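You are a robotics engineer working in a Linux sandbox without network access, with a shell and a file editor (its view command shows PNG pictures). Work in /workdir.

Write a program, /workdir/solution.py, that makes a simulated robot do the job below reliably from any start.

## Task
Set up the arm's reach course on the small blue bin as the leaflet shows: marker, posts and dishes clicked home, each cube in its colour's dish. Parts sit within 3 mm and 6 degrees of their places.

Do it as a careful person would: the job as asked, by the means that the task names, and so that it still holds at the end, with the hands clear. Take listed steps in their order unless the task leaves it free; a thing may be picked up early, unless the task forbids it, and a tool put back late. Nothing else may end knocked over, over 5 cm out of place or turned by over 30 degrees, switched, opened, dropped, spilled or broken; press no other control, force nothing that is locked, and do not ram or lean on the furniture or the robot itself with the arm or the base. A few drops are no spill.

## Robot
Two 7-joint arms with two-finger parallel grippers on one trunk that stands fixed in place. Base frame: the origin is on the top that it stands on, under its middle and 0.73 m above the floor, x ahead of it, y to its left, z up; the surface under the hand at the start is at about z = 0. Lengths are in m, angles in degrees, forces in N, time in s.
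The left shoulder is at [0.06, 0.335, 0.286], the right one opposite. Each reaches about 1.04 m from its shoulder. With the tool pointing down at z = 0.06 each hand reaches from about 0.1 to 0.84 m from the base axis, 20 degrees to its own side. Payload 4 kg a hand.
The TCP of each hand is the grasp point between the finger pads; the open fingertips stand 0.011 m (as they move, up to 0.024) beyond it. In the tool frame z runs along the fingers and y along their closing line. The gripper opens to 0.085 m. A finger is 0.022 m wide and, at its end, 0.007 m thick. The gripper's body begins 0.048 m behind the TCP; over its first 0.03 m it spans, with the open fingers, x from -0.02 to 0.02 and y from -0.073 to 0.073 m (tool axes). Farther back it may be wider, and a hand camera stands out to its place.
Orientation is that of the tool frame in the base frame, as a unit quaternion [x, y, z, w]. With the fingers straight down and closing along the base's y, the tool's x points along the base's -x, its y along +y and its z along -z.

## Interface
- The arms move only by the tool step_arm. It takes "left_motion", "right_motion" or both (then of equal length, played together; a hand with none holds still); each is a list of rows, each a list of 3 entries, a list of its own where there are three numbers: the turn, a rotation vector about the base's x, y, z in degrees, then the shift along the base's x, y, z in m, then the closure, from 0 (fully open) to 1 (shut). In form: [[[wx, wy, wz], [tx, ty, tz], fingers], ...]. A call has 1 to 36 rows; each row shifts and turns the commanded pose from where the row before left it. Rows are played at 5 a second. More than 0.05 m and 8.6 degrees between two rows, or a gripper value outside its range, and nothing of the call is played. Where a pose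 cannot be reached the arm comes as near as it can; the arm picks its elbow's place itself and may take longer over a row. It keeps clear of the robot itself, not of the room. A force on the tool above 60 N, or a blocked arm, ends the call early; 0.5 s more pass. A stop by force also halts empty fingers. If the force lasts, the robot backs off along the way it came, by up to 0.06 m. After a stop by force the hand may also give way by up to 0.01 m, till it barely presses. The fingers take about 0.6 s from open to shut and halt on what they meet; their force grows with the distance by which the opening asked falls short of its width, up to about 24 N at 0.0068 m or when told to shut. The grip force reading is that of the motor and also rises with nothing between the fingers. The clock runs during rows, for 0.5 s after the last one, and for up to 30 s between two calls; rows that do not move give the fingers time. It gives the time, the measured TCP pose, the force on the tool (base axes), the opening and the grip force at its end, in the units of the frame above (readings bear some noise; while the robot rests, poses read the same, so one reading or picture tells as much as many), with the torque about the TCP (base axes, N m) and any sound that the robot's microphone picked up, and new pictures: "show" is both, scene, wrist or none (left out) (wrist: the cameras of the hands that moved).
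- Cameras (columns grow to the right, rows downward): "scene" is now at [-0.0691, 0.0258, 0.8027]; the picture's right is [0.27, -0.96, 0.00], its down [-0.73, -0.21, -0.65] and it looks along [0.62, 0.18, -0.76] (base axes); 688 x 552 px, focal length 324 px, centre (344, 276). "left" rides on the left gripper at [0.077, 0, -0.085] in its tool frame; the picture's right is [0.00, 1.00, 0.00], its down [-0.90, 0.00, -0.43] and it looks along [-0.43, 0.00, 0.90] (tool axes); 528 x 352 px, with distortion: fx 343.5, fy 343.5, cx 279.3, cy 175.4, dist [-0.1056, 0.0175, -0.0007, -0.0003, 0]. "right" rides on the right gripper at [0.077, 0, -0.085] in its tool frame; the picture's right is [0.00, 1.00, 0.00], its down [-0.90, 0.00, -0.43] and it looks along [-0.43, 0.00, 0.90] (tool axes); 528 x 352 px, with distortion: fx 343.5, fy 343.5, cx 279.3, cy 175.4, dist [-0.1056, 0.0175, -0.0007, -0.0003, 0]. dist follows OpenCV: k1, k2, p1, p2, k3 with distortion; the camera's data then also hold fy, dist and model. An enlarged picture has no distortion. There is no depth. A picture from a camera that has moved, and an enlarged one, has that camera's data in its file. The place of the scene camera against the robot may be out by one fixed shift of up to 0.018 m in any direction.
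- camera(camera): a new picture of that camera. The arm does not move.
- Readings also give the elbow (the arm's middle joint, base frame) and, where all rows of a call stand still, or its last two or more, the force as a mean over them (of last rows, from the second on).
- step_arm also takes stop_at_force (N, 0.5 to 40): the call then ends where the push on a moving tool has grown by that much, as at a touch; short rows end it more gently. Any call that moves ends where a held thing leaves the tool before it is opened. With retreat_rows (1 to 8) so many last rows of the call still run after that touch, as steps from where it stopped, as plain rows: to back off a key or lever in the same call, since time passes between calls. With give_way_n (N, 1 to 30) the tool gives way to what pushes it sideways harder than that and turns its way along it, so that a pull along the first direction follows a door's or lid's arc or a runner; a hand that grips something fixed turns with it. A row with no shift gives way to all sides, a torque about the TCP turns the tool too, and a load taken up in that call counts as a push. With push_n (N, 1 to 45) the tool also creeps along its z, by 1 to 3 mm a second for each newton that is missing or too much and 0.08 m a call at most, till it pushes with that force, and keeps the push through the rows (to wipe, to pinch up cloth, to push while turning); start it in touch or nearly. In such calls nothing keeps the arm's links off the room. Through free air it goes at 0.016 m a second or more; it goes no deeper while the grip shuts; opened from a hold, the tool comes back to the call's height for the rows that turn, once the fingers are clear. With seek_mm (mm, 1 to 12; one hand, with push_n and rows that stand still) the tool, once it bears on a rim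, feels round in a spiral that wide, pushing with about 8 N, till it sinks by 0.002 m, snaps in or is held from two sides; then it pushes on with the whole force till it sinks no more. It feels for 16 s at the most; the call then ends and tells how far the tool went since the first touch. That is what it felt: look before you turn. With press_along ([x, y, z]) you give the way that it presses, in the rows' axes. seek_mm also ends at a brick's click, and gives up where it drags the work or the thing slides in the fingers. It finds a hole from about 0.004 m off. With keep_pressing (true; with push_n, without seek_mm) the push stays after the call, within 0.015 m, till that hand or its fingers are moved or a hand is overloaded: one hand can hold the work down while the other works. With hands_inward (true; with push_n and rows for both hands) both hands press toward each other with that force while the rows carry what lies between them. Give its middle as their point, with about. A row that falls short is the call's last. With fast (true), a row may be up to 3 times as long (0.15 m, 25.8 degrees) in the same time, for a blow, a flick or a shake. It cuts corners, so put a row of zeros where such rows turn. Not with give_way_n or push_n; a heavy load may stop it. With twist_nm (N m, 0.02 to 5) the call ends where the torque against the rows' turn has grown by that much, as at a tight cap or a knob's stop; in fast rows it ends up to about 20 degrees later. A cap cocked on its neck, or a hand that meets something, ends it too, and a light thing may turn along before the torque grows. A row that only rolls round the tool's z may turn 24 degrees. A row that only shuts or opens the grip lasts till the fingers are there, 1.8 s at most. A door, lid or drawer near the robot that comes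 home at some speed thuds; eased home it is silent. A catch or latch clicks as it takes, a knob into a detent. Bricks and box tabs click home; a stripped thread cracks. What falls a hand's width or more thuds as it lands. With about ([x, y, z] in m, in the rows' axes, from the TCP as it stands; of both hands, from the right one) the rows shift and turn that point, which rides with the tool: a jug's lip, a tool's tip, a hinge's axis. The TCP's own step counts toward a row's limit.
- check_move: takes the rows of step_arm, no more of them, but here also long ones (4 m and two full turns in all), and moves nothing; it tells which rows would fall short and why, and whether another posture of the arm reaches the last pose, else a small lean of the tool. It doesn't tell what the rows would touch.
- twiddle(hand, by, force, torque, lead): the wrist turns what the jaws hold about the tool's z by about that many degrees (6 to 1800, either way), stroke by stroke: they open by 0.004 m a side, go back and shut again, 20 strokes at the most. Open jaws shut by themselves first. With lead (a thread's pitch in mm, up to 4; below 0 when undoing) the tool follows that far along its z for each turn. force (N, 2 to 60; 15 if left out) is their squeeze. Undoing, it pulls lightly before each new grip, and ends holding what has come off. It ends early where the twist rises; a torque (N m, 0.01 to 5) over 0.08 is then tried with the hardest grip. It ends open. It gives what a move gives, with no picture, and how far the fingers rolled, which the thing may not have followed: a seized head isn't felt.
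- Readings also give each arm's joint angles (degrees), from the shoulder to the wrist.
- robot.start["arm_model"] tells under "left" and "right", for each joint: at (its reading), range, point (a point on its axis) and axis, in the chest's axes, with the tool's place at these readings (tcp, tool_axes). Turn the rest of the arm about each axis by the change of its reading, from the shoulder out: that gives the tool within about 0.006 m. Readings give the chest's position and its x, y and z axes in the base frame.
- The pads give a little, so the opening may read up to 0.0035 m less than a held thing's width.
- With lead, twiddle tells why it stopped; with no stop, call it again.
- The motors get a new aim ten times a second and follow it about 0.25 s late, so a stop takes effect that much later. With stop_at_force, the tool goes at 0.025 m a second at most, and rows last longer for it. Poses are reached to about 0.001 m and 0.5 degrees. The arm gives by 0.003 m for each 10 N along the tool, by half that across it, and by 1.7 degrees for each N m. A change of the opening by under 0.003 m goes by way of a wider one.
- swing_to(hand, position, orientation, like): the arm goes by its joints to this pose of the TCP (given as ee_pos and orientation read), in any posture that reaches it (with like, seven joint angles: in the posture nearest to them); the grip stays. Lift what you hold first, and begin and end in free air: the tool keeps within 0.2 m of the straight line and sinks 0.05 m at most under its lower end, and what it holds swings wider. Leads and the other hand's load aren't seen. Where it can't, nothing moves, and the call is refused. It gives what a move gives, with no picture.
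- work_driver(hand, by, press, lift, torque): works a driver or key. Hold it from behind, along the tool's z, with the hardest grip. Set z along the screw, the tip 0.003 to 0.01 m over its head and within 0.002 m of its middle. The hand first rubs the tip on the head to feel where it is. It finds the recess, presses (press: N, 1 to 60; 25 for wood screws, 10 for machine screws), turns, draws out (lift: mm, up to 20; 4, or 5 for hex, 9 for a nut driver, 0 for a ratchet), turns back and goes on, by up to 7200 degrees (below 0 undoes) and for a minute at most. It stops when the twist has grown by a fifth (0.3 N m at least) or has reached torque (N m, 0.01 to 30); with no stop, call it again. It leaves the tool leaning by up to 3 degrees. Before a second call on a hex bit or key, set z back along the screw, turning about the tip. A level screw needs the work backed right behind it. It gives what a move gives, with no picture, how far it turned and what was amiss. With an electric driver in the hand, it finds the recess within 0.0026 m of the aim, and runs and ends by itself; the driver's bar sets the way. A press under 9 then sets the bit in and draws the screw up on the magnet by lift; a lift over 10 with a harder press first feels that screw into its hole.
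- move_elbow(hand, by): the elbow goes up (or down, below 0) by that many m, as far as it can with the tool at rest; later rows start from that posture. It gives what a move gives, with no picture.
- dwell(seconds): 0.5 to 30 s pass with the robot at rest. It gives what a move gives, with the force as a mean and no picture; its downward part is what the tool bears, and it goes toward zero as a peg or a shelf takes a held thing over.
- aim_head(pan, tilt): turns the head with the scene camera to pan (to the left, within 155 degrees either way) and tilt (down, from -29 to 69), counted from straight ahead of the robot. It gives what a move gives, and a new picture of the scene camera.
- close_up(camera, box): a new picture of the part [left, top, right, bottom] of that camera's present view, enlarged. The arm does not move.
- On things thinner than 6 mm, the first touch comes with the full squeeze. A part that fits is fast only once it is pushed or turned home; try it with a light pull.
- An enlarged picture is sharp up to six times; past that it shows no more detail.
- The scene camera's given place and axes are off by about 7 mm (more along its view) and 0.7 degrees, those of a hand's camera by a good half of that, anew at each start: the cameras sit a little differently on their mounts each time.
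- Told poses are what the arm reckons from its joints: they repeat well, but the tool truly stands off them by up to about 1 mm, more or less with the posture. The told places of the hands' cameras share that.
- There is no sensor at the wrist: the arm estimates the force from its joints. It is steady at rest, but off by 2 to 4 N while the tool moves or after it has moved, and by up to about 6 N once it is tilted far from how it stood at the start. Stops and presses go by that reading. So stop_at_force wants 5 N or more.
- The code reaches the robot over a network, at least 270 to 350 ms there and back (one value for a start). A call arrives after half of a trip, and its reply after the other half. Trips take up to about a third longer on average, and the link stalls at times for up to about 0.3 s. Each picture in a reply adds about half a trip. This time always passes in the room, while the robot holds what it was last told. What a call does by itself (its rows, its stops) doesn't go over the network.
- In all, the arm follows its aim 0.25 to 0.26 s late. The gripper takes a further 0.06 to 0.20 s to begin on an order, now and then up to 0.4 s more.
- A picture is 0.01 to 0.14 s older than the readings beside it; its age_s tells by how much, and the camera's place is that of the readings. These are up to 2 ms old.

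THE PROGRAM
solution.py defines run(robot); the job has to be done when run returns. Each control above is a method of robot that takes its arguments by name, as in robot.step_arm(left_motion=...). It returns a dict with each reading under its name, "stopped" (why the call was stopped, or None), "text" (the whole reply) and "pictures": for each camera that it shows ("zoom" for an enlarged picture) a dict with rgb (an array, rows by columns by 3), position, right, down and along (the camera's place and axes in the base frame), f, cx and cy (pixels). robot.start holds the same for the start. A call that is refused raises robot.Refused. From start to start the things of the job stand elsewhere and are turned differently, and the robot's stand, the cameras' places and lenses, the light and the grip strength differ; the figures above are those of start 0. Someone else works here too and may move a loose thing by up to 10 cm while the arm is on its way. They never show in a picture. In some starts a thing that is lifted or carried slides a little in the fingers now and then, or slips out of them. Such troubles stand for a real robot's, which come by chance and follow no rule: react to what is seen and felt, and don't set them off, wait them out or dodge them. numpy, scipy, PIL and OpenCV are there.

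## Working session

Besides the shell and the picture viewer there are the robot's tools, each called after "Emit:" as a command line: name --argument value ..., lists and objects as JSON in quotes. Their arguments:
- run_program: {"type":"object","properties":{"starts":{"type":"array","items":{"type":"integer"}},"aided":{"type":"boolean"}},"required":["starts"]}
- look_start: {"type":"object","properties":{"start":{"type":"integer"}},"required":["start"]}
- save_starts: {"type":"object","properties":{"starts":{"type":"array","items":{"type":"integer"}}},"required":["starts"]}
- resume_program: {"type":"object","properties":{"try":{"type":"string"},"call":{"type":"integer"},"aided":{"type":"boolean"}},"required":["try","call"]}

Start 0 reads:
t: 0.0
left_ee_pos: [0.3785, 0.5, 0.3802]
left_orientation: [0.0, 1.0, 0.0, 0.0]
left_force: [0.0, 0.0, 0.0]
left_wrist_torque: [0.0, 0.0, 0.0]
left_grip_width: 0.0853
left_grasp_force: 0.0
left_joint angles: [-4.8, 6.3, 27.0, 86.9, -2.8, 87.5, -148.2]
left_elbow: [0.108, 0.3398, 0.7038]
right_ee_pos: [0.369, 0.0729, 0.3352]
right_orientation: [0.0, 1.0, 0.0, 0.0]
right_force: [0.0, 0.0, 0.0]
right_wrist_torque: [0.0, 0.0, 0.0]
right_grip_width: 0.0853
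right_grasp_force: 0.1
right_joint angles: [54.1, 27.3, 3.1, 65.4, -1.5, 87.3, 128.8]
right_elbow: [0.178, -0.1759, 0.66]
chest position: [-0.0, -0.0, 0.2857]
chest axes: [[1.0, 0.0004, 0.0], [-0.0004, 1.0, 0.0], [0.0, 0.0, 1.0]]
head pan, tilt: [15.9, 49.5]
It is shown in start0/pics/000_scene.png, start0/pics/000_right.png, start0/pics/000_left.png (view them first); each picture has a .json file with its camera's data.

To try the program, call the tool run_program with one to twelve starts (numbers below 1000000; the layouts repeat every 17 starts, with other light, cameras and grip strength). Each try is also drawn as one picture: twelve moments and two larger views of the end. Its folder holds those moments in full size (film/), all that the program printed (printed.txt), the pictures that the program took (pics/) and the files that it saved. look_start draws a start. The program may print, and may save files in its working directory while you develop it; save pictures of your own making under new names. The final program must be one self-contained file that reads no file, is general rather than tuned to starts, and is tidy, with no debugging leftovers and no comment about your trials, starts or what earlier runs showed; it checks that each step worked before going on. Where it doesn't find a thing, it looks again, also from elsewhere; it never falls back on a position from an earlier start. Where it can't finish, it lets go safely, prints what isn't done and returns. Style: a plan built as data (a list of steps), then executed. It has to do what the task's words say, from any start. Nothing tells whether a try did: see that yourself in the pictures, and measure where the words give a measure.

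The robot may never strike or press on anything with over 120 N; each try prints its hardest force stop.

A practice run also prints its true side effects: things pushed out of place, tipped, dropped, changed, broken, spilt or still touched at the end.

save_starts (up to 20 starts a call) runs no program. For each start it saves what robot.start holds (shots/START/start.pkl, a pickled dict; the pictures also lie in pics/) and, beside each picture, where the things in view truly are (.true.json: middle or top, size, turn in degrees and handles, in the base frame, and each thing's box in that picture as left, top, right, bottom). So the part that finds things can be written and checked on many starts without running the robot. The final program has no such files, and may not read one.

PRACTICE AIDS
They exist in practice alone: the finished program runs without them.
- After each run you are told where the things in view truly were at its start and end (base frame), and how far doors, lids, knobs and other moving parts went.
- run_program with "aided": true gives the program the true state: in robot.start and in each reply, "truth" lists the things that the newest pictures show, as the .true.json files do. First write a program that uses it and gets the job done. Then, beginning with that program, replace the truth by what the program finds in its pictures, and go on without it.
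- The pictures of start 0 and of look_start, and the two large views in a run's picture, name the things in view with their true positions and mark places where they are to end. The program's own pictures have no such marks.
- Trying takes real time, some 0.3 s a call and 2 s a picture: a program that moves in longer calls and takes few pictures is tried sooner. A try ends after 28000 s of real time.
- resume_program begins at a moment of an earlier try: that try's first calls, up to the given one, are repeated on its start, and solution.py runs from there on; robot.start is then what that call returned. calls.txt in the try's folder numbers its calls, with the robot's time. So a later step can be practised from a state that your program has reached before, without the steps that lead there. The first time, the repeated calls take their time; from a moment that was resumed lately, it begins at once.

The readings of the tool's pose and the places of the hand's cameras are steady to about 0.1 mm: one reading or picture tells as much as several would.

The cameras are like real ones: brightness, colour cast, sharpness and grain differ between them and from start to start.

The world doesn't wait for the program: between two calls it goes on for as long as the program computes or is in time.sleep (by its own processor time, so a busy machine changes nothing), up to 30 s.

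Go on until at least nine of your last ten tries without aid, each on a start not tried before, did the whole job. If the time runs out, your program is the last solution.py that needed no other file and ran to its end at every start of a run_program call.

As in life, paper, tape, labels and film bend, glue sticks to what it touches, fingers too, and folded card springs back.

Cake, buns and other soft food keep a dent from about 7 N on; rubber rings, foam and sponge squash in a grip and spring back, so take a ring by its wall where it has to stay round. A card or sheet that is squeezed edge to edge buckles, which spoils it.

```bash
cd /workdir; ls -laR . | head -50; for f in start0/pics/*.json; do echo $f; cat $f; echo; done; nproc; free -g; python3 -c "import numpy, scipy, cv2, PIL; print(numpy.__version__, scipy.__version__, cv2.__version__, PIL.__version__)"
```

```text
.:
total 16
drwxr-xr-x  4 agent agent 4096 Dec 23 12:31 .
drwxr-xr-x 22 root  root  4096 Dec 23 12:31 ..
drwxr-xr-x  2 agent agent 4096 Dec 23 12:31 pics
drwxr-xr-x  3 agent agent 4096 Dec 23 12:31 start0

./pics:
total 8
drwxr-xr-x 2 agent agent 4096 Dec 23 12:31 .
drwxr-xr-x 4 agent agent 4096 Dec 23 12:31 ..

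./start0:
total 12
drwxr-xr-x 3 agent agent 4096 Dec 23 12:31 .
drwxr-xr-x 4 agent agent 4096 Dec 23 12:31 ..
drwxr-xr-x 2 agent agent 4096 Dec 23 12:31 pics

./start0/pics:
total 1180
drwxr-xr-x 2 agent agent   4096 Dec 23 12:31 .
drwxr-xr-x 3 agent agent   4096 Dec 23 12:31 ..
-rw-r--r-- 1 agent agent    275 Jan  1  1970 000_left.json
-rw-r--r-- 1 agent agent 267932 Jan  1  1970 000_left.png
-rw-r--r-- 1 agent agent    276 Jan  1  1970 000_right.json
-rw-r--r-- 1 agent agent 284151 Jan  1  1970 000_right.png
-rw-r--r-- 1 agent agent    198 Jan  1  1970 000_scene.json
-rw-r--r-- 1 agent agent 628821 Jan  1  1970 000_scene.png
start0/pics/000_left.json
{"position": [0.3007, 0.4996, 0.4654], "right": [-0.003, 1.0, -0.0012], "down": [0.9025, 0.0033, 0.4306], "along": [0.4306, 0.0002, -0.9025], "f": 343.5, "cx": 279.3, "cy": 175.4, "fy": 343.5, "dist": [-0.1056, 0.0175, -0.0007, -0.0003, 0], "model": "radial", "age_s": 0.027}
start0/pics/000_right.json
{"position": [0.2932, 0.0732, 0.4201], "right": [-0.0029, 1.0, -0.0008], "down": [0.9023, 0.0029, 0.4311], "along": [0.4311, 0.0005, -0.9023], "f": 343.5, "cx": 279.3, "cy": 175.4, "fy": 343.5, "dist": [-0.1056, 0.0175, -0.0007, -0.0003, 0], "model": "radial", "age_s": 0.017}
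start0/pics/000_scene.json
{"position": [-0.0691, 0.0258, 0.8027], "right": [0.274, -0.9617, 0.0], "down": [-0.7315, -0.2084, -0.6492], "along": [0.6243, 0.1778, -0.7606], "f": 324.2, "cx": 344.0, "cy": 276.0, "age_s": 0.015}
2
               total        used        free      shared  buff/cache   available
Mem:               3           0           3           0           0           3
Swap:              0           0           0
2.3.5 1.16.1 4.12.0 12.3.0
```

View /workdir/start0/pics/000_scene.png

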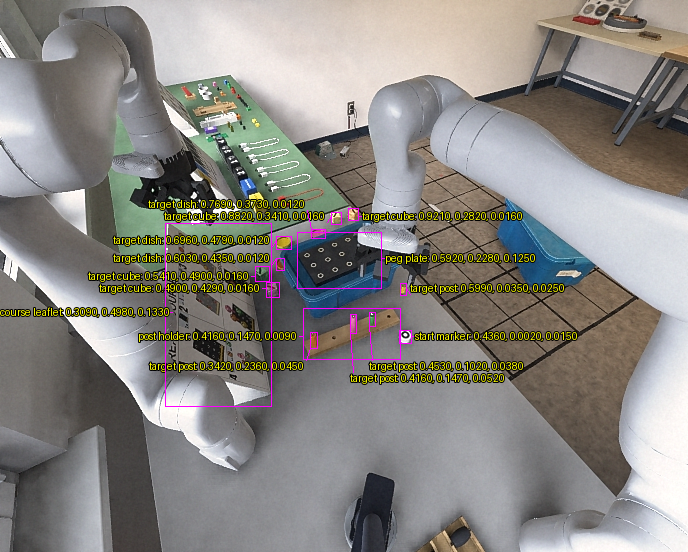

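View /workdir/start0/pics/000_right.png

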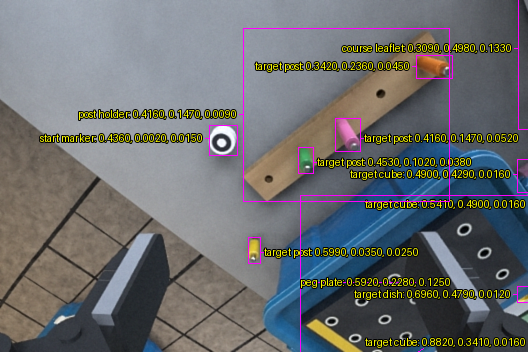

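View /workdir/start0/pics/000_left.png

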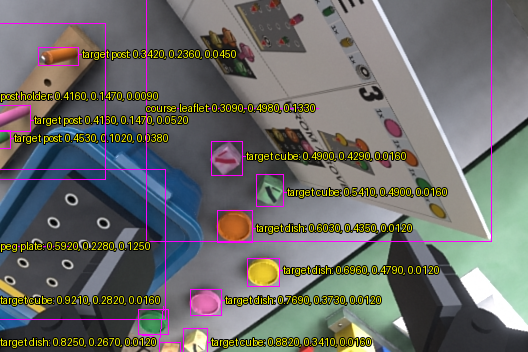

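Emit:
save_starts --starts '[0,1,2,3,4,5,6,7,8,9,10,11,12,13,14,15,16]'

```text
shots/0: start.pkl, pics/000_scene.true.json, pics/000_right.true.json, pics/000_left.true.json
shots/1: start.pkl, pics/000_scene.true.json, pics/000_right.true.json, pics/000_left.true.json
shots/2: start.pkl, pics/000_scene.true.json, pics/000_right.true.json, pics/000_left.true.json
shots/3: start.pkl, pics/000_scene.true.json, pics/000_right.true.json, pics/000_left.true.json
shots/4: start.pkl, pics/000_scene.true.json, pics/000_right.true.json, pics/000_left.true.json
shots/5: start.pkl, pics/000_scene.true.json, pics/000_right.true.json, pics/000_left.true.json
shots/6: start.pkl, pics/000_scene.true.json, pics/000_right.true.json, pics/000_left.true.json
shots/7: start.pkl, pics/000_scene.true.json, pics/000_right.true.json, pics/000_left.true.json
shots/8: start.pkl, pics/000_scene.true.json, pics/000_right.true.json, pics/000_left.true.json
shots/9: start.pkl, pics/000_scene.true.json, pics/000_right.true.json, pics/000_left.true.json
shots/10: start.pkl, pics/000_scene.true.json, pics/000_right.true.json, pics/000_left.true.json
shots/11: start.pkl, pics/000_scene.true.json, pics/000_right.true.json, pics/000_left.true.json
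shots/12: start.pkl, pics/000_scene.true.json, pics/000_right.true.json, pics/000_left.true.json
shots/13: start.pkl, pics/000_scene.true.json, pics/000_right.true.json, pics/000_left.true.json
shots/14: start.pkl, pics/000_scene.true.json, pics/000_right.true.json, pics/000_left.true.json
shots/15: start.pkl, pics/000_scene.true.json, pics/000_right.true.json, pics/000_left.true.json
shots/16: start.pkl, pics/000_scene.true.json, pics/000_right.true.json, pics/000_left.true.json
```

Emit:
look_start --start 1

```text
t: 0.0
left_ee_pos: [0.3679, 0.5075, 0.4083]
left_orientation: [0.0, 1.0, 0.0, 0.0]
left_force: [0.0, 0.0, 0.0]
left_wrist_torque: [0.0, 0.0, 0.0]
left_grip_width: 0.0851
left_grasp_force: 0.0
left_joint angles: [-0.4, 5.6, 34.0, 82.8, -3.1, 92.6, -145.8]
left_elbow: [0.1038, 0.337, 0.704]
right_ee_pos: [0.3749, 0.0342, 0.3351]
right_orientation: [0.0, 1.0, 0.0, 0.0]
right_force: [0.0, 0.0, 0.0]
right_wrist_torque: [0.0, 0.0, 0.0]
right_grip_width: 0.0851
right_grasp_force: 0.1
right_joint angles: [49.1, 23.5, 0.2, 71.4, -0.1, 85.0, 131.0]
right_elbow: [0.1741, -0.2072, 0.6718]
chest position: [-0.0, 0.0, 0.2857]
chest axes: [[1.0, 0.0, 0.0], [0.0, 1.0, 0.0], [0.0, 0.0, 1.0]]
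head pan, tilt: [19.4, 47.7]
pictures: runs/002_start1/pics/000_scene.png, runs/002_start1/pics/000_right.png, runs/002_start1/pics/000_left.png
```

```bash
cd /workdir; ls shots/0 shots/0/pics; cat shots/0/pics/000_scene.true.json; echo; python3 -c "
import pickle
d=pickle.load(open('shots/0/start.pkl','rb'))
for k,v in d.items():
    if k=='pictures':
        for c,p in v.items(): print(c,{kk:(vv.shape if kk=='rgb' else vv) for kk,vv in p.items()})
    else: print(k,':',v)
"
```

```text
shots/0:
pics
start.pkl

shots/0/pics:
000_left.json
000_left.png
000_left.true.json
000_right.json
000_right.png
000_right.true.json
000_scene.json
000_scene.png
000_scene.true.json
{"time_s": 0.0, "things": [{"name": "target cube", "centre": [0.882, 0.341, 0.016], "size": [0.031, 0.031, 0.031], "yaw": 38.0, "tilt": 0, "foot_top_z": [0.0, 0.031], "box": [331, 212, 341, 224]}, {"name": "target cube", "centre": [0.541, 0.49, 0.016], "size": [0.031, 0.031, 0.031], "yaw": 64.0, "tilt": 0, "foot_top_z": [0.0, 0.031], "box": [255, 266, 269, 281]}, {"name": "target cube", "centre": [0.921, 0.282, 0.016], "size": [0.031, 0.031, 0.031], "yaw": -104.0, "tilt": 0, "foot_top_z": [0.0, 0.031], "box": [348, 208, 358, 220]}, {"name": "target cube", "centre": [0.49, 0.429, 0.016], "size": [0.031, 0.031, 0.031], "yaw": 125.0, "tilt": 0, "foot_top_z": [0.0, 0.031], "box": [266, 282, 279, 297]}, {"name": "start marker", "centre": [0.436, 0.002, 0.015], "size": [0.032, 0.032, 0.03], "yaw": -75.0, "tilt": 0, "foot_top_z": [0.0, 0.03], "box": [399, 330, 411, 343]}, {"name": "target post", "centre": [0.599, 0.035, 0.025], "size": [0.015, 0.015, 0.05], "yaw": -118.0, "tilt": 0, "foot_top_z": [0.0, 0.05], "box": [400, 283, 406, 295]}, {"name": "target dish", "centre": [0.696, 0.479, 0.012], "size": [0.053, 0.053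, 0.024], "yaw": -50.0, "tilt": 0, "foot_top_z": [0.0, 0.024], "box": [276, 236, 291, 249]}, {"name": "target post", "centre": [0.453, 0.102, 0.038], "size": [0.015, 0.015, 0.064], "yaw": 40.0, "tilt": 0, "foot_top_z": [0.006, 0.07], "box": [369, 312, 375, 326]}, {"name": "target dish", "centre": [0.825, 0.267, 0.012], "size": [0.053, 0.053, 0.024], "yaw": 123.0, "tilt": 0, "foot_top_z": [0.0, 0.024]}, {"name": "target post", "centre": [0.342, 0.236, 0.045], "size": [0.015, 0.015, 0.078], "yaw": 40.0, "tilt": 0, "foot_top_z": [0.006, 0.084], "box": [310, 332, 317, 348]}, {"name": "target dish", "centre": [0.603, 0.435, 0.012], "size": [0.053, 0.053, 0.024], "yaw": -131.0, "tilt": 0, "foot_top_z": [0.0, 0.024], "box": [276, 258, 284, 270]}, {"name": "target post", "centre": [0.416, 0.147, 0.052], "size": [0.015, 0.015, 0.092], "yaw": 40.0, "tilt": 0, "foot_top_z": [0.006, 0.098], "box": [350, 314, 356, 333]}, {"name": "target dish", "centre": [0.769, 0.373, 0.012], "size": [0.053, 0.053, 0.024], "yaw": 23.0, "tilt": 0, "foot_top_z": [0.0, 0.024], "box": [311, 229, 325, 238]}, {"name": "course leaflet", "centre": [0.309, 0.498, 0.133], "size": [0.42, 0.193, 0.265], "yaw": 34.0, "tilt": 0, "foot_top_z": [0.0, 0.265], "box": [165, 223, 271, 406]}, {"name": "post holder", "centre": [0.416, 0.147, 0.009], "size": [0.048, 0.28, 0.018], "yaw": 40.0, "tilt": 0, "foot_top_z": [0.0, 0.018], "box": [303, 308, 400, 359]}, {"name": "peg plate", "centre": [0.592, 0.228, 0.125], "size": [0.132, 0.238, 0.016], "yaw": 45.0, "tilt": 0, "foot_top_z": [0.117, 0.133], "box": [297, 232, 381, 288]}]}
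stopped : None
text : t: 0.0
left_ee_pos: [0.3785, 0.5, 0.3802]
left_orientation: [0.0, 1.0, 0.0, 0.0]
left_force: [0.0, 0.0, 0.0]
left_wrist_torque: [0.0, 0.0, 0.0]
left_grip_width: 0.0853
left_grasp_force: 0.0
left_joint angles: [-4.8, 6.3, 27.0, 86.9, -2.8, 87.5, -148.2]
left_elbow: [0.108, 0.3398, 0.7038]
right_ee_pos: [0.369, 0.0729, 0.3352]
right_orientation: [0.0, 1.0, 0.0, 0.0]
right_force: [0.0, 0.0, 0.0]
right_wrist_torque: [0.0, 0.0, 0.0]
right_grip_width: 0.0853
right_grasp_force: 0.1
right_joint angles: [54.1, 27.3, 3.1, 65.4, -1.5, 87.3, 128.8]
right_elbow: [0.178, -0.1759, 0.66]
chest position: [-0.0, -0.0, 0.2857]
chest axes: [[1.0, 0.0004, 0.0], [-0.0004, 1.0, 0.0], [0.0, 0.0, 1.0]]
head pan, tilt: [15.9, 49.5]
t : 0.0
left_ee_pos : [0.3785, 0.5, 0.3802]
left_orientation : [0.0, 1.0, 0.0, 0.0]
left_force : [0.0, 0.0, 0.0]
left_wrist_torque : [0.0, 0.0, 0.0]
left_grip_width : 0.0853
left_grasp_force : 0.0
left_joint angles : [-4.8, 6.3, 27.0, 86.9, -2.8, 87.5, -148.2]
left_elbow : [0.108, 0.3398, 0.7038]
right_ee_pos : [0.369, 0.0729, 0.3352]
right_orientation : [0.0, 1.0, 0.0, 0.0]
right_force : [0.0, 0.0, 0.0]
right_wrist_torque : [0.0, 0.0, 0.0]
right_grip_width : 0.0853
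right_grasp_force : 0.1
right_joint angles : [54.1, 27.3, 3.1, 65.4, -1.5, 87.3, 128.8]
right_elbow : [0.178, -0.1759, 0.66]
chest position : [-0.0, -0.0, 0.2857]
chest axes : [[1.0, 0.0004, 0.0], [-0.0004, 1.0, 0.0], [0.0, 0.0, 1.0]]
head pan, tilt : [15.9, 49.5]
scene {'position': array([-0.0691,  0.0258,  0.8027]), 'right': array([ 0.274 , -0.9617,  0.    ]), 'down': array([-0.7315, -0.2084, -0.6492]), 'along': array([ 0.6243,  0.1778, -0.7606]), 'f': 324.2, 'cx': 344.0, 'cy': 276.0, 'age_s': 0.015, 'rgb': (552, 688, 3)}
right {'position': array([0.2932, 0.0732, 0.4201]), 'right': array([-2.9e-03,  1.0e+00, -8.0e-04]), 'down': array([0.9023, 0.0029, 0.4311]), 'along': array([ 4.311e-01,  5.000e-04, -9.023e-01]), 'f': 343.5, 'cx': 279.3, 'cy': 175.4, 'fy': 343.5, 'dist': array([-0.1056,  0.0175, -0.0007, -0.0003,  0.    ]), 'model': 'radial', 'age_s': 0.017, 'rgb': (352, 528, 3)}
left {'position': array([0.3007, 0.4996, 0.4654]), 'right': array([-0.003 ,  1.    , -0.0012]), 'down': array([0.9025, 0.0033, 0.4306]), 'along': array([ 4.306e-01,  2.000e-04, -9.025e-01]), 'f': 343.5, 'cx': 279.3, 'cy': 175.4, 'fy': 343.5, 'dist': array([-0.1056,  0.0175, -0.0007, -0.0003,  0.    ]), 'model': 'radial', 'age_s': 0.027, 'rgb': (352, 528, 3)}
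arm_model : {'left': {'at': [-4.8, 6.26, 26.99, 86.93, -2.83, 87.47, -148.24], 'range': [[-175.0, 175.0], [-126.0, 126.0], [-175.0, 175.0], [2.0, 145.0], [-175.0, 175.0], [-117.0, 117.0], [-175.0, 175.0]], 'point': [[0.06, 0.33, -0.1283], [0.0596, 0.3354, 0.0], [0.0819, 0.3436, 0.2092], [0.1081, 0.3401, 0.418], [0.2885, 0.4444, 0.4085], [0.3785, 0.5, 0.4039], [0.3786, 0.4999, 0.2364]], 'axis': [[0.0, 0.0, -1.0], [-0.0837, 0.9965, 0.0], [0.1087, 0.0091, 0.994], [-0.5242, 0.8502, 0.0495], [0.8493, 0.5261, -0.0439], [-0.5267, 0.8501, 0.0002], [0.0002, 0.0003, -1.0]], 'slides': [False, False, False, False, False, False, False], 'tcp': [0.3786, 0.4999, 0.0944], 'tool_axes': [[-1.0, -0.0004, -0.0002], [-0.0004, 1.0, 0.0003], [0.0002, 0.0003, -1.0]]}, 'right': {'at': [54.11, 27.32, 3.14, 65.4, -1.46, 87.27, 128.76], 'range': [[-175.0, 175.0], [-126.0, 126.0], [-175.0, 175.0], [2.0, 145.0], [-175.0, 175.0], [-117.0, 117.0], [-175.0, 175.0]], 'point': [[0.06, -0.33, -0.1283], [0.0644, -0.3332, 0.0], [0.1261, -0.2587, 0.187], [0.1777, -0.1765, 0.3737], [0.3031, -0.0101, 0.3638], [0.3691, 0.0725, 0.3588], [0.369, 0.0728, 0.1914]], 'axis': [[0.0, 0.0, 1.0], [-0.8102, 0.5862, 0.0], [-0.269, -0.3718, -0.8885], [-0.7805, 0.6247, -0.0251], [-0.6251, -0.7791, 0.0468], [-0.78, 0.6258, 0.0003], [-0.0003, -0.0008, 1.0]], 'slides': [False, False, False, False, False, False, False], 'tcp': [0.3691, 0.0729, 0.0493], 'tool_axes': [[-1.0, -0.0003, -0.0003], [-0.0003, 1.0, 0.0008], [0.0003, 0.0008, -1.0]]}}
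```

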